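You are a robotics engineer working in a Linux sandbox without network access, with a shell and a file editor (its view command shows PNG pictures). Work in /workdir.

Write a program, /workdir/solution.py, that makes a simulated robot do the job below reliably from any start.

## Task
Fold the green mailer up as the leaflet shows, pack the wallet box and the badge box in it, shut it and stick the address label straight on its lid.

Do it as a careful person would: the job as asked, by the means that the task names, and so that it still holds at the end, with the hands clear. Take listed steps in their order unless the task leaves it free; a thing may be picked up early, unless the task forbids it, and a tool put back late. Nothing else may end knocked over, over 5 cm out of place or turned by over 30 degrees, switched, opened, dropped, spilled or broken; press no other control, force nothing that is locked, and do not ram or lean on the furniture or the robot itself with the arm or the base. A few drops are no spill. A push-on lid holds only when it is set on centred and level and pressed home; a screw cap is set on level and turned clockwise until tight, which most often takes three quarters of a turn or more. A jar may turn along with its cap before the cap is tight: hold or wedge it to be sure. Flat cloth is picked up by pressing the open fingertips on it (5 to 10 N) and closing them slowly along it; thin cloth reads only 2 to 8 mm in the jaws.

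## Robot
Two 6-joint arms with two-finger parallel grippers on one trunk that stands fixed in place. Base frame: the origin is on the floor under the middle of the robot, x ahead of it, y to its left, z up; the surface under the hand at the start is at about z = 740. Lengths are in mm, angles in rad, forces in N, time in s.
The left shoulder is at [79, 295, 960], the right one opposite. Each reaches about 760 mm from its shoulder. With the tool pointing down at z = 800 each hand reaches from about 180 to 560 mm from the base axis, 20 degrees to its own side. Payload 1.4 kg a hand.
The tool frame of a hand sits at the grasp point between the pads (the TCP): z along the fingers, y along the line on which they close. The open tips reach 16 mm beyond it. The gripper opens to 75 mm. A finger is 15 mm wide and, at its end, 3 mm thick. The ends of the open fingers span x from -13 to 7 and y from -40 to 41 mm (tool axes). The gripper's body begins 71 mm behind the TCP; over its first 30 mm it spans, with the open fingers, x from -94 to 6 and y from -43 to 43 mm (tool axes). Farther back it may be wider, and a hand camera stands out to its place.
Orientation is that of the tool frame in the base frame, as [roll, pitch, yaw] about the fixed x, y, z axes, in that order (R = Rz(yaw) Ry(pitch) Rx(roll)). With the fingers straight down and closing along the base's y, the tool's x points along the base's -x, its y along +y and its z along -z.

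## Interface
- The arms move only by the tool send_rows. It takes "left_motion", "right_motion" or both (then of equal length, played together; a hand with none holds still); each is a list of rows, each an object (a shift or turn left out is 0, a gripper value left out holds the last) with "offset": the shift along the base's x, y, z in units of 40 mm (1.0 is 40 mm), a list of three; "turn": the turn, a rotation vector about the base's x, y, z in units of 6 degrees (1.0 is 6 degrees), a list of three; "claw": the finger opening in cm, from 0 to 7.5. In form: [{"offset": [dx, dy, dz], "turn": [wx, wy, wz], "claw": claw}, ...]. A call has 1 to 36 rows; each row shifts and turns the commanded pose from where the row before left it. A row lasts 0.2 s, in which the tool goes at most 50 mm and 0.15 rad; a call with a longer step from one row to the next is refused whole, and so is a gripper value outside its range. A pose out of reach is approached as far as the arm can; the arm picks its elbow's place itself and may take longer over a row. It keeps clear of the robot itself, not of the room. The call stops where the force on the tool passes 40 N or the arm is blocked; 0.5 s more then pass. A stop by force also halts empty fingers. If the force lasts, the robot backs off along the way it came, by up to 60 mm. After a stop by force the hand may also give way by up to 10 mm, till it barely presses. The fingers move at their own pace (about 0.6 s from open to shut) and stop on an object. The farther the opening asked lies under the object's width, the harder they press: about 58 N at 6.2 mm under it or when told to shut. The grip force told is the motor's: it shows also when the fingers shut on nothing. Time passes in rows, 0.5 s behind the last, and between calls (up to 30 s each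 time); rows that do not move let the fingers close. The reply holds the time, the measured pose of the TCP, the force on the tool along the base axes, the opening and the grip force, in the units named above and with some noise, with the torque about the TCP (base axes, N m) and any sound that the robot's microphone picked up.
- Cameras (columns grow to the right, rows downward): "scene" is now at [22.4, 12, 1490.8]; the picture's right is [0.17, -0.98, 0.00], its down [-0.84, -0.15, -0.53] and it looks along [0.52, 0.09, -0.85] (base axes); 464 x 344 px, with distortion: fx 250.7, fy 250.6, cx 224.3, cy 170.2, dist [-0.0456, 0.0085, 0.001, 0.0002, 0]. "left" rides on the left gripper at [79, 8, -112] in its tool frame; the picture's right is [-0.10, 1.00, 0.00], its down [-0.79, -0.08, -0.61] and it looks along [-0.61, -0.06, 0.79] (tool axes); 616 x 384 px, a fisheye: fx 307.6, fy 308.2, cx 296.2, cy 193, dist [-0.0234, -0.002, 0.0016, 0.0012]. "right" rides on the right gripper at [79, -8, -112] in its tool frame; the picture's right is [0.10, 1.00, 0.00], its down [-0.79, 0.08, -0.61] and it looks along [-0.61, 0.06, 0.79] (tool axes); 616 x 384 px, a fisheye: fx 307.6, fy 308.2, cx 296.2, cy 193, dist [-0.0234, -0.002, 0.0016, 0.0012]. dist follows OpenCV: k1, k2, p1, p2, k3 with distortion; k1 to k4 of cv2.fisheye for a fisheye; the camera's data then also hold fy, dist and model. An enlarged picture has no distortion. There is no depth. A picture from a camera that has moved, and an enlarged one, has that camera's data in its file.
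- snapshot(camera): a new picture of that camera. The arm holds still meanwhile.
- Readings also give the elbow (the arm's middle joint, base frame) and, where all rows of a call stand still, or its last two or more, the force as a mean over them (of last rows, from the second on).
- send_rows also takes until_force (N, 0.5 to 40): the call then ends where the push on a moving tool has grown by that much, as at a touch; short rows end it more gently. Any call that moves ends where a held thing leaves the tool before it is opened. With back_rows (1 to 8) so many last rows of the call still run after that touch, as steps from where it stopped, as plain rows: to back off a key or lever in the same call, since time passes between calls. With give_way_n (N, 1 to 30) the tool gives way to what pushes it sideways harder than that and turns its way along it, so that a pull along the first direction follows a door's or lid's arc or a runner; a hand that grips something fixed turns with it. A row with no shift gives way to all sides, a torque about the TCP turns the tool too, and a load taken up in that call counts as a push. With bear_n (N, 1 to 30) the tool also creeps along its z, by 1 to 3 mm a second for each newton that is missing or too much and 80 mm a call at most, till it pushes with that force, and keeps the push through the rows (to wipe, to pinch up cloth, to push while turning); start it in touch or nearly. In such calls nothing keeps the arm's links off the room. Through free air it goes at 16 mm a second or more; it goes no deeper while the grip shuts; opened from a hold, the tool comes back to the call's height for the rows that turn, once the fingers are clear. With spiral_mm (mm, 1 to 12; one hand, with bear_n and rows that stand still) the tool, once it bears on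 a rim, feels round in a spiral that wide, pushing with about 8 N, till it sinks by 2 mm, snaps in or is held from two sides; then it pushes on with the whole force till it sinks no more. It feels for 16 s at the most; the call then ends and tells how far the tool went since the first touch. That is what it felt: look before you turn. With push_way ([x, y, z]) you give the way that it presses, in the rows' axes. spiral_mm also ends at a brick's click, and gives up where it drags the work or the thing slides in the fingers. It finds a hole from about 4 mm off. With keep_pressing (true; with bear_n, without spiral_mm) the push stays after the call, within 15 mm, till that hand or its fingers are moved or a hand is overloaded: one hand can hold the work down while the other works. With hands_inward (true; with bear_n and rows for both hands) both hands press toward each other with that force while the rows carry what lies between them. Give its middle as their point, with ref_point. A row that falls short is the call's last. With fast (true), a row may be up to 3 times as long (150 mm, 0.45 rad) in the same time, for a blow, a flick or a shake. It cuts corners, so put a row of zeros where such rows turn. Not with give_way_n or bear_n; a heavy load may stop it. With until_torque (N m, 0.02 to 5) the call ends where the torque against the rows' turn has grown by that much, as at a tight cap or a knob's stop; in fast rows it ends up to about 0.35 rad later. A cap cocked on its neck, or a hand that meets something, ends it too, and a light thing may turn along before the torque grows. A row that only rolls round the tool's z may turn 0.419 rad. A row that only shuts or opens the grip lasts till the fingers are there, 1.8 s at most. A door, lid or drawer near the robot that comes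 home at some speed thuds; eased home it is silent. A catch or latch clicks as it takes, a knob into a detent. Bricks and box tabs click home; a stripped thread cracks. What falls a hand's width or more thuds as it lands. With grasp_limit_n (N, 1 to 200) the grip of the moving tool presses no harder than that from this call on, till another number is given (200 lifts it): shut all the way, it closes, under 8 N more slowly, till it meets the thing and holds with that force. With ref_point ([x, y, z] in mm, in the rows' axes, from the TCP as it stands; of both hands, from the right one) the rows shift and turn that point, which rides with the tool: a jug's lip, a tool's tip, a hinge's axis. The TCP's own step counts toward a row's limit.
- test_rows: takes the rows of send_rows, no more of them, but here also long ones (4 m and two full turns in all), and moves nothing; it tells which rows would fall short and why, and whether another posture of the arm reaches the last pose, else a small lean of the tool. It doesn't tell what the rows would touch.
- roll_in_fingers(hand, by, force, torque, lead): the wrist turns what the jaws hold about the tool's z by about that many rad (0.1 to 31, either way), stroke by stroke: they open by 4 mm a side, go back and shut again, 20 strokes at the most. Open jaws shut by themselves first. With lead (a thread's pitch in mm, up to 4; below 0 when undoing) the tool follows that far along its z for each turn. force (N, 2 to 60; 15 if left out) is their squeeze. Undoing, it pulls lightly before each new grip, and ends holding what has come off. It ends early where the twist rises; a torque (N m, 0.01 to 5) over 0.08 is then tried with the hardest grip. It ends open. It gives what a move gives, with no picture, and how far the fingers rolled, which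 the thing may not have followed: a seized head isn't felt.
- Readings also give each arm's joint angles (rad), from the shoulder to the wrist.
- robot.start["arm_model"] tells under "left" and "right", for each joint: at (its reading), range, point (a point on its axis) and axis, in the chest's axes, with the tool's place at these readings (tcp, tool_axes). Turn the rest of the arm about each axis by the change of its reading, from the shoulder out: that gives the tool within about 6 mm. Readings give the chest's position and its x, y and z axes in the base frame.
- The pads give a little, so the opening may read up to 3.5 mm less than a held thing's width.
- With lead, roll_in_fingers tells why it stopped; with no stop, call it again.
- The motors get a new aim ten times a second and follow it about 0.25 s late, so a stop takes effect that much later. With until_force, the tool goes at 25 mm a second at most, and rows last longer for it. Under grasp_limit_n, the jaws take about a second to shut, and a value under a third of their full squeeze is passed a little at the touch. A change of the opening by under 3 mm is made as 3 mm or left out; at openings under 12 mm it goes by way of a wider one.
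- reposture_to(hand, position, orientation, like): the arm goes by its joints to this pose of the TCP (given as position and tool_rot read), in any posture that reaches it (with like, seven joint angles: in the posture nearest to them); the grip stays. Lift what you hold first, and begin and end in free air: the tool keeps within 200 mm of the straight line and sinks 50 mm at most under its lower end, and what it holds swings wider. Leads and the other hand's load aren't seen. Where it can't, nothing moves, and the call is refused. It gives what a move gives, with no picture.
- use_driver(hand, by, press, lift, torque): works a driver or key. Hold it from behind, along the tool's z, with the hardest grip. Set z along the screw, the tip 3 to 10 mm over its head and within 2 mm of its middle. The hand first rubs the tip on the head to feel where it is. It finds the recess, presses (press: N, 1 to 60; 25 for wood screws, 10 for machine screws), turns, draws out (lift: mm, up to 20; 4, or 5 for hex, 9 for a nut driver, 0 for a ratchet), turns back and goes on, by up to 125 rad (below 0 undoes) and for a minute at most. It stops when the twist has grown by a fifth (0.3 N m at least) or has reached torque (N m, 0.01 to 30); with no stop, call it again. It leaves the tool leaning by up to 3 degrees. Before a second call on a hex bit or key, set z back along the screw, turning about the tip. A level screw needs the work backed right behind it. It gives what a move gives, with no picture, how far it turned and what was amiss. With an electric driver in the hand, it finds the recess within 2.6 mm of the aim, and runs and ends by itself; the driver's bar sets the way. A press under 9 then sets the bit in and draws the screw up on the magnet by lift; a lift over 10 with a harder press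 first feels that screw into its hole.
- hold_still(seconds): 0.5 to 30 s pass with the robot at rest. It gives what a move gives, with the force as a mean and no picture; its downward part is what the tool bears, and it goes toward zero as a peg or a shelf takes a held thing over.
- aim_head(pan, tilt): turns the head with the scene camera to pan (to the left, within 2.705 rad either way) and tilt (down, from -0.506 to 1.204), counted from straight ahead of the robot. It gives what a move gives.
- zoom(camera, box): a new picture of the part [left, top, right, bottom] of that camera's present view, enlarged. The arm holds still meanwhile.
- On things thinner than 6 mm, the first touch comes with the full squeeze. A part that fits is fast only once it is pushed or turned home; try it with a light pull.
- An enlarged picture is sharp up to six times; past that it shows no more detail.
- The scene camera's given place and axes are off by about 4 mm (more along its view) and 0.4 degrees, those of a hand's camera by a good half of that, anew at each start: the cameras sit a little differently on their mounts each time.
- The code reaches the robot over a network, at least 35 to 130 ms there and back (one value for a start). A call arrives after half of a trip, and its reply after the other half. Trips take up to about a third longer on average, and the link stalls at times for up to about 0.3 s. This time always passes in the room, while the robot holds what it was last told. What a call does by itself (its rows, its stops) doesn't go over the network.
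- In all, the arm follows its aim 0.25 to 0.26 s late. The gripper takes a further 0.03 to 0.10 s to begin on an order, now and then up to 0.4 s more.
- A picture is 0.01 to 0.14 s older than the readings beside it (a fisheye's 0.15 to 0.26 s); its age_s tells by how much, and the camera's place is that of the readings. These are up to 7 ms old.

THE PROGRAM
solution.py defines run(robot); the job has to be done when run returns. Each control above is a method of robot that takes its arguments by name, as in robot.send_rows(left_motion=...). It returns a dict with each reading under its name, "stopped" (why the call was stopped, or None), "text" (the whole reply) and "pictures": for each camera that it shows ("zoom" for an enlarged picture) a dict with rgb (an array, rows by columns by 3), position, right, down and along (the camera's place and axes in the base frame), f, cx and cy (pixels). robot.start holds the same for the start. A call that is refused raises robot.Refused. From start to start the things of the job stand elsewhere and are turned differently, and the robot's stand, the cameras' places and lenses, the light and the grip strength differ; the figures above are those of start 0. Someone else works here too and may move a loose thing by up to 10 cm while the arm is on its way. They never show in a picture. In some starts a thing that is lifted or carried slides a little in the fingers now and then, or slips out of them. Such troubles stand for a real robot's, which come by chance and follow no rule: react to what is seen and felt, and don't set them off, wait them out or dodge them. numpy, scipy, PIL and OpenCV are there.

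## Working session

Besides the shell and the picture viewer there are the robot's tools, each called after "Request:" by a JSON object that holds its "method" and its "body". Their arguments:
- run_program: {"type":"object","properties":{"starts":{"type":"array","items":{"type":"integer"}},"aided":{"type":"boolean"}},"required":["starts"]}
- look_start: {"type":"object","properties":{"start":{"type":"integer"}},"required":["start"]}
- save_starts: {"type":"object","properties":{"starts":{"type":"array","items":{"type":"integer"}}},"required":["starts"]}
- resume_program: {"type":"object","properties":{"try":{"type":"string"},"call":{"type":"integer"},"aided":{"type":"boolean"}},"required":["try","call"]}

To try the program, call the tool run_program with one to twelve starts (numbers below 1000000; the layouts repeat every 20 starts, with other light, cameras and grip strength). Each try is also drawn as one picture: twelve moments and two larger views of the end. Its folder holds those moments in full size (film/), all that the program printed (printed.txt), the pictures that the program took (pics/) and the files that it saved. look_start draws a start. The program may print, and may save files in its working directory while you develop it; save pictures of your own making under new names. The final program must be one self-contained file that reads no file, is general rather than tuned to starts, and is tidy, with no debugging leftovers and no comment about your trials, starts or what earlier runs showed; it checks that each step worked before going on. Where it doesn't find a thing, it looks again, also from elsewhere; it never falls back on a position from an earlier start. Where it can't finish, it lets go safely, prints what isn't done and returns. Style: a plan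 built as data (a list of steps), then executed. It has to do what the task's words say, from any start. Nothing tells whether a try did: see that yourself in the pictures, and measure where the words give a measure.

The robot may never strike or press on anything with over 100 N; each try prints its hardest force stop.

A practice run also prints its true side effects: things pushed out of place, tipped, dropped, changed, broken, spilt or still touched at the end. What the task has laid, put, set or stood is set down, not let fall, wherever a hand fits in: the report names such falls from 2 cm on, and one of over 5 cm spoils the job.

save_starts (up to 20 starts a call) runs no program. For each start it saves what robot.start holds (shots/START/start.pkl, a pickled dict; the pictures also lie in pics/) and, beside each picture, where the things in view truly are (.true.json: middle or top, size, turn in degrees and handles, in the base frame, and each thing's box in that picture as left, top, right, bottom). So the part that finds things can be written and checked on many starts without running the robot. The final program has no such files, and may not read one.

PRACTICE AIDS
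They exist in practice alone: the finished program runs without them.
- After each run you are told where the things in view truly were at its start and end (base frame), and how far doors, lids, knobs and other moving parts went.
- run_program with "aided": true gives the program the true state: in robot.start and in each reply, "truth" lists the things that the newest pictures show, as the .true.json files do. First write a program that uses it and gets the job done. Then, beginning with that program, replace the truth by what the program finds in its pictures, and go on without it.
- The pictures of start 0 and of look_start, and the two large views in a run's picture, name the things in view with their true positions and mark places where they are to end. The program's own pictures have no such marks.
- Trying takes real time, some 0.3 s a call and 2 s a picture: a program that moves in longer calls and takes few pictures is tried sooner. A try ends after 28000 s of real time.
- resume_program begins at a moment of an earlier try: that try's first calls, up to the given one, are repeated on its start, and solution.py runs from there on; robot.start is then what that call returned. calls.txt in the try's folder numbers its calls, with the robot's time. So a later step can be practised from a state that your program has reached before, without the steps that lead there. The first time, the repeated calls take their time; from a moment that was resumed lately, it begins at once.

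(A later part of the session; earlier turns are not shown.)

```bash
cd /workdir; cat dev/e_fold.py
```

```text
# ---------------------------------------------------------------- folding

def reach_of(panel):
    """How far a panel reaches from its crease."""
    _, outline, at, out = PANELS[panel]
    return ((outline - at[:2]) @ out[:2]).max()


class Straddle:
    """The jaws set across a crease. Places are given outward from the crease and above the table."""

    def __init__(self, mailer, panel, station, lean, face):
        _, _, at, out = PANELS[panel]
        along = np.cross(out, UP)
        self.rot = mailer.place[:3, :3] @ turn(out, lean) @ pointing(face=face * along)
        self.foot, self.out = carry(mailer.place, at * (1, 1, 0) + station * np.abs(along)), mailer.way(out)
        self.inner, self.reach = -np.sign(self.rot[:, 1] @ self.out), reach_of(panel)

    def tool(self, outward, height, roll, width):
        """The pose with the inner fingertip at a place and the hand rolled inward by so many degrees."""
        rot = turn(np.cross(self.out, UP), roll) @ self.rot
        place = self.foot + outward * self.out + (height + 5.5 * abs(rot[2, 0])) * UP
        return holding(rot, TIP + (0, self.inner * width / 2, 0), place)


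def straddles(hands, side, panel, stations, path, shapes=None, touched=(*PANELS, "table"), other=None):
    """The ways to set the jaws across a crease, each with its ease, the best first."""
    ways = [Straddle(hands.mailer, panel, station, lean, face)
            for station in stations for lean in range(-50, 51, 10) for face in (1, -1)]
    tools, widths = np.array([[mark.tool for mark in path(way)] for way in ways]), [m.claw for m in path(ways[0])]
    scores = hands.rate(side, tools, widths, shapes, touched, other)
    merit = np.minimum(scores, 1.1) + [-0.6 * way.rot[2, 2] for way in ways]
    return [(merit[i], scores[i], side, ways[i]) for i in np.argsort(-merit)]


def best_straddle(hands, sides, panel, stations, path):
    def merit(option):
        merit, _, side, way = option
        return merit + 2 * min(strongest(hands.arms[side], path(way)[1].tool) / 22, 1)

    _, score, side, way = max((option for side in sides for option in straddles(hands, side, panel, stations, path)[:12]), key=merit)
    hands.need(score, f"get under the {panel}")
    hands.draw_back(OTHER[side])
    return side, way


BEHIND = 7


def crease_path(way, roll):
    return [Mark(way.tool(-BEHIND, CARD + up, r, 70), 70) for up, r in ((30, 6), (0, -2), (0, roll / 2), (0, roll), (30, roll))]


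def crease(hands, side, way, roll):
    """Press behind the crease with one fingertip, feel for the panel's edge with the other and roll it up.

    A first short stroke lifts the edge off the table, so that it lies well within the jaws for the second."""
    rig, arm = hands.rig, hands.arms[side]
    bear = -min(20, strongest(arm, way.tool(-BEHIND, CARD, 0, 75))) * UP - 2 * way.out
    wide, tight = min(way.reach + 18, 75), way.reach - 12

    def set_at(tilt, width, claw=None, rows=1, force=bear):
        return Mark(way.tool(-BEHIND, CARD, tilt, width), claw, force, rows)

    def set_down():
        rig.move({side: [way.tool(-BEHIND, CARD + 8, 6, wide)]}, step=12)
        rig.settle(side, 2.5, 2)
        rig.move({side: [set_at(6, wide, rows=2, force=-3 * UP), set_at(6, wide, rows=4)]}, step=8)

    def catches(tilt):
        rig.move({side: [set_at(tilt + 2, wide, wide, 3), set_at(tilt, wide, rows=2),
                         set_at(tilt, way.reach + 5, tight, 9)]}, slips=1, grasp_limit_n=5)
        return arm.width > tight + 3

    def roll_up(tilt, angle, seconds):
        width = arm.width
        rig.move({side: [set_at(r, width) for r in np.linspace(tilt, angle, 5)]}, step=7, slips=1, grasp_limit_n=6)
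        rig.wait(seconds)
        rig.move({side: [Mark(arm.aim, 75, -12 * UP), set_at(angle, 75, rows=2, force=0 * UP)]
                  + [Mark(way.tool(-BEHIND, CARD + 8, r, wide), wide) for r in np.linspace(angle, 6, 4)]}, step=15, slips=1)

    hands.travel(side, way.tool(-BEHIND, CARD + 28, 6, wide), wide)
    set_down()
    tilt = next((tilt for tilt in np.arange(3.5, -6, -1.5) if catches(tilt)), None)
    if tilt is None or not catches(tilt - 2):
        raise Trouble("the fingertip doesn't find the edge of the card")
    roll_up(tilt - 2, 20, 2)
    set_down()
    if catches(tilt):
        roll_up(tilt, roll, 7)


def lift_edge(hands, panel, stations, roll):
    """Bend a flat panel up far enough for a finger to get under it."""
    side, way = best_straddle(hands, SIDES, panel, stations, lambda way: crease_path(way, roll))
    crease(hands, side, way, roll)
    hands.rig.move({side: [way.tool(-BEHIND, 45, 6, 75)]})
    hands.mailer = hands.mailer.folded({panel: 0.5 * roll})


def push(hands, side, stages, spots, what, seconds=9, back=1, width=0):
    """One hand holds the base down while the other pushes through the stages, waits, and goes part of the way back."""
    holder, shapes = OTHER[side], [stage.mailer for stage in stages]
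    tools, score = hands.lay_out(side, stages)
    hold, room = hands.find_hold(holder, spots, shapes, filling(hands.arms[side], tools), width)
    if room < 0.8:
        hold, room = hands.find_hold(holder, spots, shapes, np.array([[*stage.tip, 25] for stage in stages]), width)
        tools, score = hands.lay_out(side, stages, filling(hands.arms[holder], hold.tool, width))
    hands.need(min(score, room), what)
    hold_down(hands, holder, hold)
    hands.travel(side, tools[0])
    hands.rig.move({side: [Mark(tool, force=1.5 * stage.way) for tool, stage in zip(tools[1:-back], stages[1:])]}, step=9)
    hands.rig.wait(seconds)
    hands.rig.move({side: list(tools[-back:])}, step=15)
    hands.mailer = stages[-1].mailer


def on_panel(mailer, angles, panel, x, y, off=0.0, **more):
    """The stage in which the fingertips push on a panel's outer face, or stand off from it."""
    shape = mailer.folded(angles)
    return Stage(shape.at(panel, x, y, -off), shape.way(UP, panel), shape, **more)


def hold_down(hands, side, hold):
    """Press the mailer down with a hand, unless it does so there already."""
    arm = hands.arms[side]
    pressing = np.linalg.norm(arm.wanted) > 5
    if not pressing or np.linalg.norm(gap(arm.aim, hold.tool)) > 0.01:
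        if pressing:
            hands.let_go(side)
        if ease(arm, raised(hold.tool, 25)[None], hold.claw, [], other=hands.filled(OTHER[side]))[0] < 1:
            hands.draw_back(OTHER[side])
        hands.press(side, hold)


# For each wall: the tab by which it is swung, where that is pinched, the slants to try, and the push per 100 degrees.
SWINGS = {"back wall": ("wing", (96, 168), np.arange(-15, 46, 7.5), 2.4),
          "front wall": ("front ear", (98, -84), -np.arange(15, 61, 7.5), 2.4)}


def plan_swing(hands, side, wall, end):
    """The best way in which a hand goes to a tab, swings the wall over to an angle and back, and leaves."""
    m, way = hands.mailer, WAY[side]
    tab, (x, y), slants, _ = SWINGS[wall]
    tab, start, fingers = f"{side} {tab}", max(m.angles[wall], 5), turn(UP, way * slants) @ (-way, 0, 0)
    grasps = np.concatenate([hand((way * x, y, CARD / 2), fingers, face * np.cross(fingers, UP)) for face in (1, -1)])
    shapes = [m.folded({wall: a, "lid": 0, tab: 0}) for a in np.r_[np.linspace(start, end, 8), 0.8 * end, 0.6 * end]]
    bends = [(first, middle, last) for first in ((20, 30, 40) if start < 30 else m.angles[tab] + np.array([0, 10, 20]))
             for middle in (0, -10) + (10,) * (wall == "back wall") for last in (-10, -20, -30)]
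    swings = np.concatenate([
        np.stack([shape.folded({tab: np.interp(shape.angles[wall], (start, 88, 142), bend)}).frames[tab] @ grasps
                  for shape in shapes], 1) for bend in bends])
    rots, spot = swings[:, :1, :3, :3], m.at(tab, way * x, y)
    lowest = spot[2] - np.abs(rots[..., 2, :2]) @ (5.5, 20.5)
    astride = holding(rots, TIP, spot + np.maximum(TABLE + 3 - lowest, 0)[..., None] * UP)
    outside = pose(-38 * unit(rots[..., 2] * (1, 1, 0))) @ astride
    paths = np.concatenate([raised(outside, 25), outside, astride, swings, swings[:, -1:] @ pose((0, 0, -55))], 1)
    scores = np.minimum(hands.rate(side, paths[:, :2], 36), hands.rate(
        side, paths[:, 1:], [36, 36] + [0] * 10 + [30], [m, m, *shapes, shapes[-1]], (tab, PANELS[tab][0])))
    best = (np.minimum(scores, 1.1) - np.linspace(0, 0.05, len(scores))).argmax()
    return scores[best], paths[best], shapes


def swing_wall(hands, wall):
    """Pinch a tab that stands off the table and swing its wall far over, so that it springs back to nearly upright."""
    tab, (x, y) = SWINGS[wall][:2]
    sides = [side for side in SIDES if hands.mailer.at(f"{side} {tab}", WAY[side] * x, y)[2] > TABLE + 7] or ["left"]
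    for end in (142, 134, 125, 105, 80):
        score, path, shapes, side = max(((*plan_swing(hands, side, wall, end), side) for side in sides), key=lambda plan: plan[0])
        if score > 0.5:
            break
    hold, room = hands.find_hold(OTHER[side], on_side_wall(-WAY[side]), shapes, filling(hands.arms[side], path), 66)
    hands.need(min(score, room, (end - 70) / 72, (end - hands.mailer.angles[wall] / 0.6) / 25), f"swing the {wall} up")
    hold_down(hands, OTHER[side], hold)
    hands.travel(side, path[0], claw=36)
    lifts = [Mark(tool, force=(0.5 + SWINGS[wall][3] * shape.angles[wall] / 100) * shape.way(UP, wall))
             for tool, shape in zip(path[4:-3], shapes[1:])]
    hands.rig.move({side: [path[1], path[2], Mark(path[3], 0, rows=5), *lifts]}, step=9, grasp_limit_n=45)
    hands.rig.wait(10)
    hands.rig.move({side: [*path[-3:-1], Mark(path[-2], 30, rows=3), path[-1]]}, step=12)
    hands.mailer = shapes[-1]


def on_side_wall(way):
    return [(way * x, y) for x, y in ((165, 0), (175, 0), (187, 0))]


def fold_ear(hands, side, end):
    m, ear, way, sign = hands.mailer, f"{side} {end} ear", WAY[side], -1 if end == "front" else 1
    start = m.angles[ear]
    steps = [(start, 18), (start, 2)] + [(a, 0) for a in (30, 60, 85, 105, 125) if a > start + 10] + [(105, 4), (75, 18)]
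    reached = np.maximum.accumulate([a for a, _ in steps])
    stages = [on_panel(m, {ear: a}, ear, way * 116, sign * np.interp(far, (30, 85, 125), (66, 70, 64)), off)
              for (a, off), far in zip(steps, reached)]
    spots = [(-way * x, y) for x in (25, 45, 5) for y in (0, -20, 20)]
    push(hands, side, stages, spots, f"fold the {ear}", back=2)


def bear_on_ears(hands, side):
    """Lay the open fingers on both ears of a side and draw them down and together, which stands the walls upright."""
    m, way, ears = hands.mailer, WAY[side], [f"{side} front ear", f"{side} back ear"]
    upright = {"front wall": 92, "back wall": 92} | {ear: max(m.angles[ear], 84) for ear in ears}
    shapes = [m.folded({name: m.angles[name] + (angle - m.angles[name]) * t for name, angle in upright.items()})
              for t in (0, 0, 0.5, 1)]
    ends = np.array([[shape.at(ear, way * 115, y) for ear, y in zip(ears, (-99.8, 99.8))] for shape in shapes])
    widths = np.minimum(np.linalg.norm(ends[:, 1] - ends[:, 0], axis=1) - 4, 75)
    places = ends.mean(1) + np.outer((22, 0, 0, 0), UP)
    leans = [(45, 1, (-12, 0, 7.5)), (35, 1, (-7, 0, 13))] + [(lean, face, TIP) for lean in (0, 15) for face in (1, -1)]
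    paths = np.array([holding(m.place[:3, :3] @ turn((0, 1, 0), way * lean) @ pointing(face=(-way * face, 0, 0)),
                              edge, places) for lean, face, edge in leans])
    scores = hands.rate(side, paths, widths, shapes, ears, hands.filled(OTHER[side]))
    best = (np.minimum(scores, 0.8) - np.linspace(0, 0.2, len(leans))).argmax()
    hands.need(scores[best], "stand the walls up")
    hands.travel(side, paths[best, 0], widths[0])
    hands.rig.move({side: [Mark(tool, width, -force * UP, 4, True)
                           for tool, width, force in zip(paths[best, 1:], widths[1:], (8, 11, 13))]}, step=6, grasp_limit_n=30)
    hands.mailer = shapes[-1]


# The way of the jaws that close a side. Each mark holds the inner fingertip's place (outward from the outer wall's
# crease and above the table), the hand's tilt, the opening, and the push downward and inward.
WALL_UNDER = [(140, 16, 50, 0, 0, 0), (127, 7, 50, 0, 0, 0), (108, 7, 50, 0, 0, 0), (104, 20, 50, 0, 0, 0),
              (97, 39, 50, 0, 0, 0), (77, 66, 48, 20, 0, 0), (43, 87, 46, 52, 0, 0)]
WALL_BEHIND = [(35, 125, 44, 75, 0, 0), (25, 102, 44, 75, 0, 0)]
WALL_OVER = [(0, 93, 44, 72, 0, 0), (-35, 82, 37, 64, 1, 0), (-42, 70, 29, 58, 3, 0)]
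WALL_ROLL = [(-14, 70, 38, 20, 3, 2), (-12.5, 64, 35, 17, 8, 3), (-12.5, 59, 32, 16.5, 10, 4)]
# The tab has to ride up over the floor before it drops into its slot.
WALL_DOWN = [(-22, 52, 22, 25, 3, 2), (-33, 38, 10, 35, 2, 1), (-33, 22, 0, 35, 4, 0), (-31, 13, 0, 33, 3, 0),
             (-22, 15, 0, 24, 0, 0), (-14, 19, 0, 16, -1, 0), (-8.5, 22, 0, 0, -1, 0)]
WALL_HOME = [(-8.5, 16, 0, 0, 4, 0), (-8.5, 13, 0, 0, 7, 0), (-18, 13, 0, 28, 2, 0), (-18, 13, 0, 28, 0, 0),
             (-18, 90, 0, 28, 0, 0)]


def wall_marks(way, path):
    return [Mark(way.tool(x, z, -tilt, width or 10), width, -down * UP - inward * way.out, 1 + 2 * bool(down), bool(width))
            for x, z, tilt, width, down, inward in path]


def side_walls(side):
    return [f"{side} {name}" for name in ("outer wall", "wall top", "inner wall")]


def tuck_ears(hands, side):
    """Push both ears of a side far in with the open fingers, or they would jam the rising wall."""
    m, way, ears = hands.mailer, WAY[side], [f"{side} front ear", f"{side} back ear"]
    start = min(m.angles[ear] for ear in ears)
    moments = [(start, start - 25, 30), (start, start - 15, 0), (90, 90, 0), (115, 115, 0), (140, 140, 0), (90, 80, 0), (85, 70, 30)]
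    shapes = [m.folded(dict.fromkeys(ears, angle)) for angle, _, _ in moments]
    ends = np.array([[m.folded({ear: angle}).at(ear, way * 114, y, -4) + height * UP for ear, y in zip(ears, (-72, 72))]
                     for _, angle, height in moments])
    widths = np.linalg.norm(ends[:, 1] - ends[:, 0], axis=1).clip(30, 55) - 2
    paths = np.array([holding(m.place[:3, :3] @ turn((1, 0, 0), slant) @ turn((0, 1, 0), way * lean)
                              @ pointing(face=(way * face, 0, 0)), TIP, ends.mean(1))
                      for slant in (0, 6) for lean, face in ((46, 1), (40, 1), (35, -1), (45, -1), (25, -1))])
    scores = hands.rate(side, paths, widths, shapes, ears, hands.filled(OTHER[side]))
    best = (np.minimum(scores, 0.8) - np.linspace(0, 0.1, len(paths))).argmax()
    hands.need(scores[best], f"push the {side} ears in")
    marks = [Mark(tool, width, m.way((-way * push, 0, 0)), gradual=True)
             for tool, width, push in zip(paths[best], widths, (0, 0, 1, 2, 3, 0, 0))]
    hands.travel(side, marks[0].tool, widths[0])
    hands.rig.move({side: marks[1:5]}, step=8, grasp_limit_n=25)
    hands.rig.wait(9)
    hands.rig.move({side: marks[5:]}, step=8)
    hands.mailer = shapes[-1]


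def on_wall_top(mailer, side):
    """Poses that bear on the top of a closed side wall: with the fingers' sloping edge, and then with their tips."""
    way = WAY[side]
    leans = [(45, 1, (-12, 0, 7.5)), (35, 1, (-7, 0, 13))] + [(lean, face, TIP) for lean in (15, 0) for face in (1, -1)]
    return np.array([holding(mailer.place[:3, :3] @ turn(UP, yaw) @ turn((0, 1, 0), way * lean)
                             @ pointing(face=(-way * face, 0, 0)), edge, mailer.at("base", way * 78, -7, 62))
                     for lean, face, edge in leans for yaw in (0, -25, 25)])


def closed_side(side):
    return (*side_walls(side), f"{side} front ear", f"{side} back ear")


def bear_on_side(hands, side, force, other=None):
    tools = on_wall_top(hands.mailer, side)
    scores = hands.rate(side, np.stack([raised(tools, 25), tools], 1), 0, touched=closed_side(side), other=other)
    best = (np.minimum(scores, 0.8) - np.linspace(0, 0.2, len(scores))).argmax()
    hands.need(scores[best], f"bear on the {side} side")
    hands.draw_back(OTHER[side])
    hands.press(side, Mark(tools[best], 0), force)


def close_side(hands, side):
    """Raise a side wall, roll it over the ears and squeeze it till its tab catches in the floor."""
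    m, rig, holder, walls = hands.mailer, hands.rig, OTHER[side], side_walls(side)
    start = WALL_UNDER if m.angles[walls[0]] < 15 else WALL_BEHIND
    shut, whole = m.folded(dict.fromkeys(walls, 90)), start + WALL_OVER + WALL_ROLL + WALL_DOWN + WALL_HOME
    touched = (*walls, f"{side} front ear", f"{side} back ear", "table", "base")
    spots = [(-WAY[side] * x, y) for x in (25, 10, 40, 55) for y in (0, -20, 20)]
    shapes, options = [m] * len(start) + [shut] * (len(whole) - len(start)), []
    second = m.angles[f"{holder} outer wall"] > 80
    for _, score, _, way in straddles(hands, side, walls[0], (0, -10, 10), lambda way: wall_marks(way, whole), shapes, touched)[:6]:
        filled = np.vstack([filling(hands.arms[side], *mark[:2]) for mark in wall_marks(way, whole[len(start) - 1:])])
        hold, room = (None, 1) if second else hands.find_hold(holder, spots, [m], filled)
        options.append((min(score, room, 0.9), -len(options), way, hold, filled))
        if options[-1][0] >= 0.9:
            break
    score, _, way, hold, filled = max(options, key=lambda option: option[:2])
    hands.need(score, f"close the {side} side")
    first, *rest = wall_marks(way, start + WALL_OVER)
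    rig.heard = ""
    hands.draw_back(side)
    if second:
        bear_on_side(hands, holder, 17, filled)
        if start is WALL_UNDER:
            tuck_ears(hands, side)
    else:
        hands.press(holder, hold)
    hands.travel(side, first.tool, first.claw)
    rig.move({side: rest}, step=8, slips=3, grasp_limit_n=25)
    if not second:
        hands.mailer = m.folded(dict(zip(walls, (90, 40, 45))))
        hands.let_go(holder)
        bear_on_ears(hands, holder)
    rig.move({side: wall_marks(way, WALL_ROLL)}, step=5, slips=3)
    hands.mailer = hands.mailer.folded(dict.fromkeys(walls, 90))
    rig.wait(4)
    rig.move({side: wall_marks(way, WALL_DOWN)}, step=5, slips=3, grasp_limit_n=45)
    rig.wait(5)
    rig.move({side: wall_marks(way, WALL_HOME)}, step=10, slips=3)


def press_side(hands, side):
    """Press a closed side down, which clicks its tab home and draws the front and back walls upright."""
    bear_on_side(hands, side, 13)
    drawn = side_walls(side) + ["front wall", "back wall", f"{side} front ear", f"{side} back ear"]
    hands.mailer = hands.mailer.folded(dict.fromkeys(drawn, 89))
```

```bash
cd /workdir; cat dev/a_core.py
```

```text
import copy
import re
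from itertools import product
from typing import NamedTuple

import numpy as np
import cv2
from scipy.sparse.csgraph import dijkstra
from scipy.spatial.distance import cdist
from scipy.spatial.transform import Rotation

SIDES = ("left", "right")
TABLE = 740.0
UP = np.array([0.0, 0.0, 1.0])
TIP = np.array([1.5, 0.0, 16.0])


class Trouble(Exception):
    """A step could not be done or did not work."""


# ---------------------------------------------------------------- poses

def unit(v):
    v = np.asarray(v, float)
    return v / np.linalg.norm(v, axis=-1, keepdims=True)


def spin(axis, angle):
    """Rotation matrices about a unit axis (rad)."""
    x, y, z = axis
    k, angle = np.array([[0, -z, y], [z, 0, -x], [-y, x, 0]]), np.asarray(angle)[..., None, None]
    return np.eye(3) + np.sin(angle) * k + (1 - np.cos(angle)) * (k @ k)


def turn(axis, degrees):
    return spin(unit(axis), np.radians(degrees))


def from_vector(v):
    size = np.linalg.norm(v)
    return spin(np.asarray(v) / size, size) if size > 1e-12 else np.eye(3)


def to_vector(rot):
    return cv2.Rodrigues(np.ascontiguousarray(rot))[0].ravel() if np.trace(rot) < 2.9 else \
        np.array([rot[2, 1] - rot[1, 2], rot[0, 2] - rot[2, 0], rot[1, 0] - rot[0, 1]]) \
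        * (0.5 + (3 - np.trace(rot)) / 12)


def pose(place=(0, 0, 0), rot=np.eye(3)):
    t = np.zeros(np.broadcast_shapes(np.shape(place)[:-1], np.shape(rot)[:-2]) + (4, 4))
    t[..., :3, :3], t[..., :3, 3], t[..., 3, 3] = rot, place, 1
    return t


def holding(rot, own, place):
    """The poses with these rotations that put a point of their own at a place."""
    return pose(place - (rot @ np.asarray(own, float)[..., None])[..., 0], rot)


def about(point, axis, degrees):
    """The motion that turns about a line."""
    return holding(turn(axis, degrees), point, point)


def flat(x, y, yaw, z=TABLE):
    return pose((x, y, z), turn(UP, yaw))


def yaw_of(t):
    return np.degrees(np.arctan2(t[1, 0], t[0, 0]))


def wrap(degrees, period=360.0):
    return (degrees + period / 2) % period - period / 2


def inv(t):
    return holding(np.swapaxes(t[..., :3, :3], -1, -2), t[..., :3, 3], 0)


def carry(t, points):
    points = np.asarray(points, float)
    shift = t[..., :3, 3] if points.ndim == 1 or t.ndim == 2 else t[..., None, :3, 3]
    return points @ np.swapaxes(t[..., :3, :3], -1, -2) + shift


def gap(a, b):
    """Shift and turn that take pose a to pose b."""
    return np.r_[b[:3, 3] - a[:3, 3], to_vector(b[:3, :3] @ a[:3, :3].T)]


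def nudged(t, d):
    return pose(t[:3, 3] + d[:3], from_vector(d[3:]) @ t[:3, :3])


def pointing(along=-UP, face=(-1, 0, 0)):
    """Tool rotations from the way the fingers point and the way the camera side faces."""
    z = unit(along)
    x = unit(face - (face * z).sum(-1, keepdims=True) * z)
    return np.stack(np.broadcast_arrays(x, np.cross(z, x), z), -1)


def hand(tip, along=-UP, face=(-1, 0, 0)):
    return holding(pointing(along, face), TIP, tip)


def raised(t, height):
    return pose((0, 0, height)) @ t


# ---------------------------------------------------------------- one arm

class Arm:
    """Kinematics of one arm, with what is known of its joint errors and friction."""

    JOINTS = [0, 1, 3, 4, 5, 6]
    LINKS, CRANK, WRIST = (20.0, 264.0, 252.14, 74.1), np.radians(13.77), np.array([-44.0, 0.0, -166.3])
    STIFFNESS = np.array([80, 80, 80, 10, 10, 10]) * 1000.0
    PLAY = np.radians([0.23, 0.13, 0.14, 0.15, 0.16, 0.27])
    DROOP = np.radians([0, 0, 0, 0.28, 0.12, 0.08])
    # The errors: joint offsets (6), the foot's shift and turn (6), the camera mount's (6), the amount of play.
    USUAL = np.r_[np.zeros(18), 1.0]
    SPREAD = np.r_[np.radians([0.8, 0.8, 0.8, 2.5, 1.5, 3]), 4, 4, 2.5, np.radians([0.45, 0.45, 0.01]),
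                   [1.0] * 3, np.radians([0.15] * 3), 0.35]

    def __init__(self, start, side):
        model, chest = start["arm_model"][side], np.array(start["chest position"])
        self.side = side
        self.sign = 1 if side == "left" else -1
        self.zero = np.array(model["at"])[self.JOINTS]
        self.limits = np.array(model["range"])[self.JOINTS]
        self.points = np.array(model["point"])[self.JOINTS] + chest
        self.axes = np.array([unit(a) for a in np.array(model["axis"])[self.JOINTS]])
        self.home = pose(model["tcp"] + chest, Rotation.from_matrix(np.transpose(model["tool_axes"])).as_matrix())
        joints = self.chain(np.zeros(6))[1]
        self.shoulder = np.r_[joints[0, :2], joints[1, 2]]
        self.errors = self.USUAL.copy()
        self.lag = np.radians([[0.35, 0.85, 0.75, 0.8, 0.65, 0.4]] * 2)
        self.way = np.zeros(6)
        self.command, self.adrift = None, False
        self.read(start)
        self.restart()
        self.mount = inv(self.reading) @ View(start["pictures"][side]).pose

    def read(self, reply):
        rot = Rotation.from_euler("xyz", reply[self.side + "_tool_rot"]).as_matrix()
        self.reading = pose(reply[self.side + "_position"], rot)
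        self.q = self.solve(self.reading)[0]
        self.command = self.reading if self.command is None else self.command
        self.wound = self.solve(self.command)[0] - self.q
        self.slack = np.tanh(self.wound / (0.6 * self.lag.mean(0)))
        self.width = reply[self.side + "_width"]
        self.posture = list(reply[self.side + "_joint angles"])
        self.felt = np.array(reply[self.side + "_contact_force"])

    def chain(self, q):
        """The tool's pose, and a point and the direction of each joint's axis."""
        rot, shift = np.eye(3), np.zeros(3)
        points, axes = np.empty((6, 3)), np.empty((6, 3))
        for i in range(6):
            points[i], axes[i] = rot @ self.points[i] + shift, rot @ self.axes[i]
            rot = rot @ spin(self.axes[i], q[i] - self.zero[i])
            shift = points[i] - rot @ self.points[i]
        return pose(shift, rot) @ self.home, points, axes

    def solve(self, target):
        """Joint angles for tool poses, and how far (rad) they stay from their ends."""
        x, z = target[..., :3, 0], target[..., :3, 2]
        wrist = carry(target, self.WRIST) - self.shoulder
        heading = np.arctan2(wrist[..., 1], wrist[..., 0])
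        out = np.stack([np.cos(heading), np.sin(heading), 0 * heading], -1)
        pitch = np.arctan2((z * out).sum(-1), z[..., 2]) % (2 * np.pi)
        swing = np.arccos(np.clip(self.sign * (z * np.cross(out, UP)).sum(-1), -1, 1))
        under = np.cos(pitch)[..., None] * out - np.sin(pitch)[..., None] * UP
        roll = np.arctan2(self.sign * (x * np.cross(under, z)).sum(-1), (x * under).sum(-1))
        offset, upper, fore, last = self.LINKS
        r = np.hypot(wrist[..., 0], wrist[..., 1]) - offset - last * np.sin(pitch)
        h = wrist[..., 2] - last * np.cos(pitch)
        bend = np.arccos(np.clip((r * r + h * h - upper**2 - fore**2) / (2 * upper * fore), -1, 1))
        lean = np.arctan2(r, h) - np.arctan2(fore * np.sin(bend), upper + fore * np.cos(bend))
        q = np.stack([-self.sign * heading, lean, bend + self.CRANK, pitch - lean - bend - self.CRANK, swing, roll], -1)
        return q, np.minimum(np.minimum(q - self.limits[:, 0], self.limits[:, 1] - q).min(-1), bend - 0.3)

    def forward(self, q):
        """Tool poses for joint angles, and the places of shoulder, elbow, knuckle, wrist and wrist motor."""
        out = np.stack([np.cos(q[..., 0]), -self.sign * np.sin(q[..., 0]), 0 * q[..., 0]], -1)

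        def link(pitch):
            return np.sin(pitch)[..., None] * out + np.cos(pitch)[..., None] * UP

        pitch, swing, roll = q[..., 1:4].sum(-1), q[..., 4:5], self.sign * q[..., 5:6]
        under = link(pitch + np.pi / 2)
        steps = [out, link(q[..., 1]), link(q[..., 1] + q[..., 2] - self.CRANK), link(pitch), under]
        joints = self.shoulder + np.cumsum(np.stack(steps, -2) * np.r_[self.LINKS, -55][:, None], -2)
        z = np.sin(swing) * link(pitch) + self.sign * np.cos(swing) * np.cross(out, UP)
        rot = pointing(z, np.cos(roll) * under + np.sin(roll) * np.cross(under, z))
        return holding(rot, self.WRIST, joints[..., 3, :]), joints

    def weight(self, q):
        """Rough gravity torque on each joint (N m)."""
        tool, points, axes = self.chain(q)
        masses = np.array([1.3, 1.0, 0.45, 0.4, 0.7])[:, None]
        middles = np.vstack([(points[1:4] + points[2:5]) / 2, points[5], carry(tool, (-35, 0, -95))])
        levers = [((middles[max(j - 1, 0):] - points[j]) * masses[max(j - 1, 0):]).sum(0) for j in range(6)]
        return (axes * np.cross(levers, (0, 0, -0.00981))).sum(1)

    def true_joints(self, q, slack, errors):
        return q + errors[:6] + self.DROOP * np.tanh(self.weight(q) / 0.1) - errors[18] * self.PLAY * slack

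    def foot(self, errors):
        """The motion from where the arm is said to be mounted to where it is."""
        return nudged(pose(self.points[0]), errors[6:12]) @ pose(-self.points[0])

    def true_tool(self, q, slack, errors):
        return self.foot(errors) @ self.chain(self.true_joints(q, slack, errors))[0]

    def tool(self):
        """Where the tool truly is."""
        return self.true_tool(self.q, self.slack, self.errors)

    def tip(self):
        return carry(self.tool(), TIP)

    def lens(self, errors=None):
        """The camera's pose in the tool frame."""
        return nudged(self.mount, (self.errors if errors is None else errors)[12:18])

    def miss(self):
        """From where the fingertips are to where they are wanted."""
        return carry(self.aim, TIP) - self.tip()

    def push(self):
        """The force that the fingertips exert, from how far the joints are wound up."""
        wound = self.wound - np.clip(self.wound, -self.lag[0], self.lag[1]) * 0.9
        tool, points, axes = self.chain(self.q)
        levers = np.cross(axes, carry(tool, TIP) - points)
        return np.linalg.lstsq(levers / self.STIFFNESS[:, None], wound, rcond=None)[0]

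    def row(self, target, force):
        """The row that takes the tool to a true pose, allowing for friction, play and a wanted push."""
        q, room = self.solve(inv(self.foot(self.errors)) @ target)
        if room < -0.25:
            raise Trouble(f"the {self.side} hand can't reach {np.round(target[:3, 3])}")
        self.way = np.clip(self.way + (q - self.aim_q) / np.radians(0.15), -1, 1)
        self.aim, self.aim_q, self.wanted = target, q, force
        wind = self.way * np.where(self.way > 0, self.lag[1], self.lag[0]) + self.load
        tool, points, axes = self.chain(q)
        wind += np.cross(axes, carry(tool, TIP) - points) @ force / self.STIFFNESS
        motors = 2 * q - self.true_joints(q, np.tanh(wind / (0.6 * self.lag.mean(0))), self.errors) + wind
        motors = np.clip(motors, self.limits[:, 0] + 0.02, self.limits[:, 1] - 0.02)
        step = gap(self.command, self.chain(motors)[0])
        step /= max(1, np.linalg.norm(step[:3]) / 49, np.linalg.norm(step[3:]) / 0.148)
        self.command = nudged(self.command, step)
        return {"offset": (step[:3] / 40).tolist(), "turn": (np.degrees(step[3:]) / 6).tolist()}

    def learn_friction(self):
        """After a move through free air: note how far each joint trails."""
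        trail = self.wound - self.load
        for j in np.flatnonzero(np.abs(self.way) == 1):
            k = int(self.way[j] > 0)
            self.lag[k, j] += 0.3 * (np.clip(trail[j] * self.way[j], 0, 0.03) - self.lag[k, j])

    def restart(self):
        """Plan on from where the tool is."""
        self.aim_q = self.true_joints(self.q, self.slack, self.errors)
        self.aim = self.tool()
        self.load, self.wanted, self.claw = np.zeros(6), np.zeros(3), self.width


# ---------------------------------------------------------------- pictures

class View:
    """A picture with its camera."""

    def __init__(self, picture):
        self.rgb = np.asarray(picture["rgb"])
        axes = np.column_stack([picture["right"], picture["down"], picture["along"]])
        self.pose = pose(picture["position"], Rotation.from_matrix(axes).as_matrix())
        self.focal = np.array([picture["f"], picture.get("fy", picture["f"])], float)
        self.centre = np.array([picture["cx"], picture["cy"]], float)
        self.model, self.dist = picture.get("model"), picture.get("dist")
        self.hidden = np.zeros(self.rgb.shape[:2], np.uint8)

    def project(self, points, camera=None):
        q = carry(inv(self.pose if camera is None else camera), points)
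        d = self.dist
        if self.model == "fisheye":
            r = np.hypot(q[..., 0], q[..., 1]) + 1e-9
            t = np.minimum(np.arctan2(r, q[..., 2]), 1.6)
            xy = q[..., :2] * (t * (1 + d[0] * t**2 + d[1] * t**4 + d[2] * t**6 + d[3] * t**8) / r)[..., None]
        else:
            xy = q[..., :2] / np.maximum(q[..., 2:], 1.0)
            if self.model == "radial":
                x, y = xy[..., 0], xy[..., 1]
                r2 = x * x + y * y
                k = 1 + d[0] * r2 + d[1] * r2**2 + d[4] * r2**3
                xy = np.stack([x * k + 2 * d[2] * x * y + d[3] * (r2 + 2 * x * x),
                               y * k + d[2] * (r2 + 2 * y * y) + 2 * d[3] * x * y], -1)
        return xy * self.focal + self.centre

    def colours(self, blur=0.7):
        """The picture as floats, with what the hands hide blanked out."""
        image = cv2.GaussianBlur(self.rgb.astype(np.float32), (0, 0), blur)
        image[self.hidden > 0] = np.nan
        return image

    def from_above(self, frame, xs, ys, z=0.0):
        """The picture laid out on a plane of a frame; rows follow ys and columns xs."""
        x, y = np.meshgrid(xs, ys)
        return sample(self.colours(), self.project(carry(frame, np.stack([x, y, 0 * x + z], -1))))


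def sample(image, at):
    at = np.clip(at, -9, 9999).astype(np.float32)
    return cv2.remap(image, at[..., 0], at[..., 1], cv2.INTER_LINEAR,
                     borderMode=cv2.BORDER_CONSTANT, borderValue=(np.nan,) * 4)


def greenness(image):
    return (image[..., 1] - image[..., 0]) / (image.sum(-1) + 30)


# ---------------------------------------------------------------- both arms

class Mark(NamedTuple):
    """A tool pose to go to, with the opening and the push wanted there and the least rows to take."""
    tool: np.ndarray
    claw: float = None
    force: tuple = (0, 0, 0)
    rows: int = 1
    gradual: bool = False


class Rig:
    """Moves the arms along true poses and takes pictures."""

    def __init__(self, robot):
        self.robot = robot
        self.arms = {side: Arm(robot.start, side) for side in SIDES}
        self.heard = ""
        self.head_error, self.pan = np.eye(4), None

    def note(self, reply):
        for arm in self.arms.values():
            if arm.side + "_position" in reply:
                arm.read(reply)
        self.heard += "".join(line for line in reply["text"].lower().splitlines() if "click" in line)
        return reply

    def move(self, paths, step=30.0, slips=0, **options):
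        """Take each named hand through its marks, at most step mm a row; the hands reach their marks together.

        A call ends where something slides out of the jaws; so many slips are part of the move, which then goes on."""
        paths = {side: [mark if isinstance(mark, Mark) else Mark(mark) for mark in path]
                 for side, path in paths.items()}
        rows, states, heading_for = {side: [] for side in paths}, {side: [] for side in paths}, []
        for index, marks in enumerate(zip(*paths.values())):
            legs = [(self.arms[side], mark) for side, mark in zip(paths, marks)]
            shifts = [gap(arm.aim @ pose(TIP), mark.tool @ pose(TIP)) for arm, mark in legs]
            count = max(max(np.linalg.norm(d[:3]) / step, np.linalg.norm(d[3:]) / min(0.11, step / 150), mark.rows)
                        for d, (_, mark) in zip(shifts, legs))
            shares = np.linspace(0, 1, int(np.ceil(count)) + 1)[1:]
            heading_for += [index] * len(shares)
            for d, (arm, mark) in zip(shifts, legs):
                tip, force, claw = arm.aim @ pose(TIP), arm.wanted, arm.claw
                for share in shares:
                    row = arm.row(nudged(tip, d * share) @ pose(-TIP), force + (mark.force - force) * share)
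                    if mark.claw is not None:
                        arm.claw = claw + (mark.claw - claw) * (share if mark.gradual else 1)
                        row["claw"] = arm.claw / 10
                    rows[arm.side].append(row)
                    states[arm.side].append((arm.command, arm.aim, arm.aim_q, arm.wanted))
        for first in range(0, len(heading_for), 36):
            motions = {side + "_motion": rows[side][first:first + 36] for side in rows}
            reply = self.note(self.robot.send_rows(**motions, **options))
            short = re.search(r"out of reach.*?row (\d+).*", reply["text"])
            if short and not reply["stopped"]:
                for side in paths:
                    arm = self.arms[side]
                    arm.command, arm.aim, arm.aim_q, arm.wanted = states[side][first + int(short[1]) - 1]
                    arm.adrift = True
                    arm.read(reply)
                raise Trouble("a move went " + short[0])
            if reply["stopped"]:
                holds = {side: Mark(arm.aim, force=arm.wanted, rows=4) for side, arm in self.arms.items()}
                for arm in self.arms.values():
                    arm.command, arm.adrift = arm.reading, True
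                    arm.read(reply)
                    arm.restart()
                slip = re.search(r"row (\d+).*left the tool", reply["stopped"])
                if not (slip and slips):
                    raise Trouble("a move was " + reply["stopped"])
                rest = {side: path[heading_for[first + int(slip[1]) - 1]:] for side, path in paths.items()}
                count = len(next(iter(rest.values())))
                return self.move({side: [hold] * count for side, hold in holds.items()} | rest, step, slips - 1, **options)

    def follow(self, paths, step=9.0, every_way=False, **options):
        """Push through marks against a load, harder or softer than they say as a hand trails or leads."""
        more = {side: np.zeros(3) for side in paths}
        for marks in zip(*paths.values()):
            ways = [np.asarray(mark.force) / (np.linalg.norm(mark.force) + 1e-9) for mark in marks]
            heeded = [np.eye(3) if every_way else np.outer(way, way) for way in ways]
            for _ in range(4):
                self.move({side: [mark._replace(force=mark.force + heed @ more[side])]
                           for side, mark, heed in zip(paths, marks, heeded)}, step, **options)
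                trails = [heed @ self.arms[side].miss() for side, heed in zip(paths, heeded)]
                for side, heed, trail in zip(paths, heeded, trails):
                    more[side] = heed @ more[side] + 0.13 * trail
                    more[side] /= max(1, np.linalg.norm(more[side]) / 4)
                if max(np.linalg.norm(trail) if every_way else trail @ way for trail, way in zip(trails, ways)) < 4:
                    break

    def anchor(self, side):
        """In free air: a stop leaves the commanded pose unknown, so name one."""
        arm = self.arms[side]
        try:
            reply = self.robot.reposture_to(
                hand=side, position=arm.reading[:3, 3].tolist(), like=arm.posture,
                orientation=Rotation.from_matrix(arm.reading[:3, :3]).as_euler("xyz").tolist())
        except self.robot.Refused:
            return
        arm.command, arm.adrift = arm.reading, False
        self.note(reply)
        arm.restart()

    def wait(self, seconds):
        self.note(self.robot.hold_still(seconds=seconds))

    def settle(self, side, within=1.2, tries=3):
        """In free air: bring the fingertips closer to their aim."""
        arm = self.arms[side]
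        for _ in range(tries):
            if np.linalg.norm(arm.miss()) < within:
                break
            short = arm.aim_q - arm.true_joints(arm.q, arm.slack, arm.errors)
            turn_back = (np.abs(short) > np.radians(0.12)) & (short * arm.way <= 0)
            arm.way[turn_back] = np.sign(short[turn_back]) * 0.8
            arm.load = np.where(turn_back, 0, arm.load + short * (short * arm.way > 0))
            self.move({side: [arm.aim]})

    def aim_head(self, pan):
        if pan != self.pan:
            self.note(self.robot.aim_head(pan=pan, tilt=1.05))
            self.pan = pan

    def look(self, camera):
        view = View(self.note(self.robot.snapshot(camera=camera))["pictures"][camera])
        view.camera, view.told = camera, view.pose
        if camera == "scene":
            view.pose, self.scene = view.pose @ self.head_error, view
        else:
            view.pose = self.arms[camera].tool() @ self.arms[camera].lens()
        return view

    def zoom(self, view, points, margin=6):
        """An enlarged picture of the part of a view that holds the points."""
        at, size = view.project(points), np.array(view.rgb.shape[1::-1], float)
        low, high = at.min(0) - margin, at.max(0) + margin
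        half = size * np.clip(((high - low) / size).max(), 1 / 6, 1) / 2
        middle = np.clip((low + high) / 2, half, size - half)
        reply = self.robot.zoom(camera=view.camera, box=np.r_[middle - half, middle + half].tolist())
        close = View(reply["pictures"]["zoom"])
        close.pose = view.pose @ inv(view.told) @ close.pose
        return close
```

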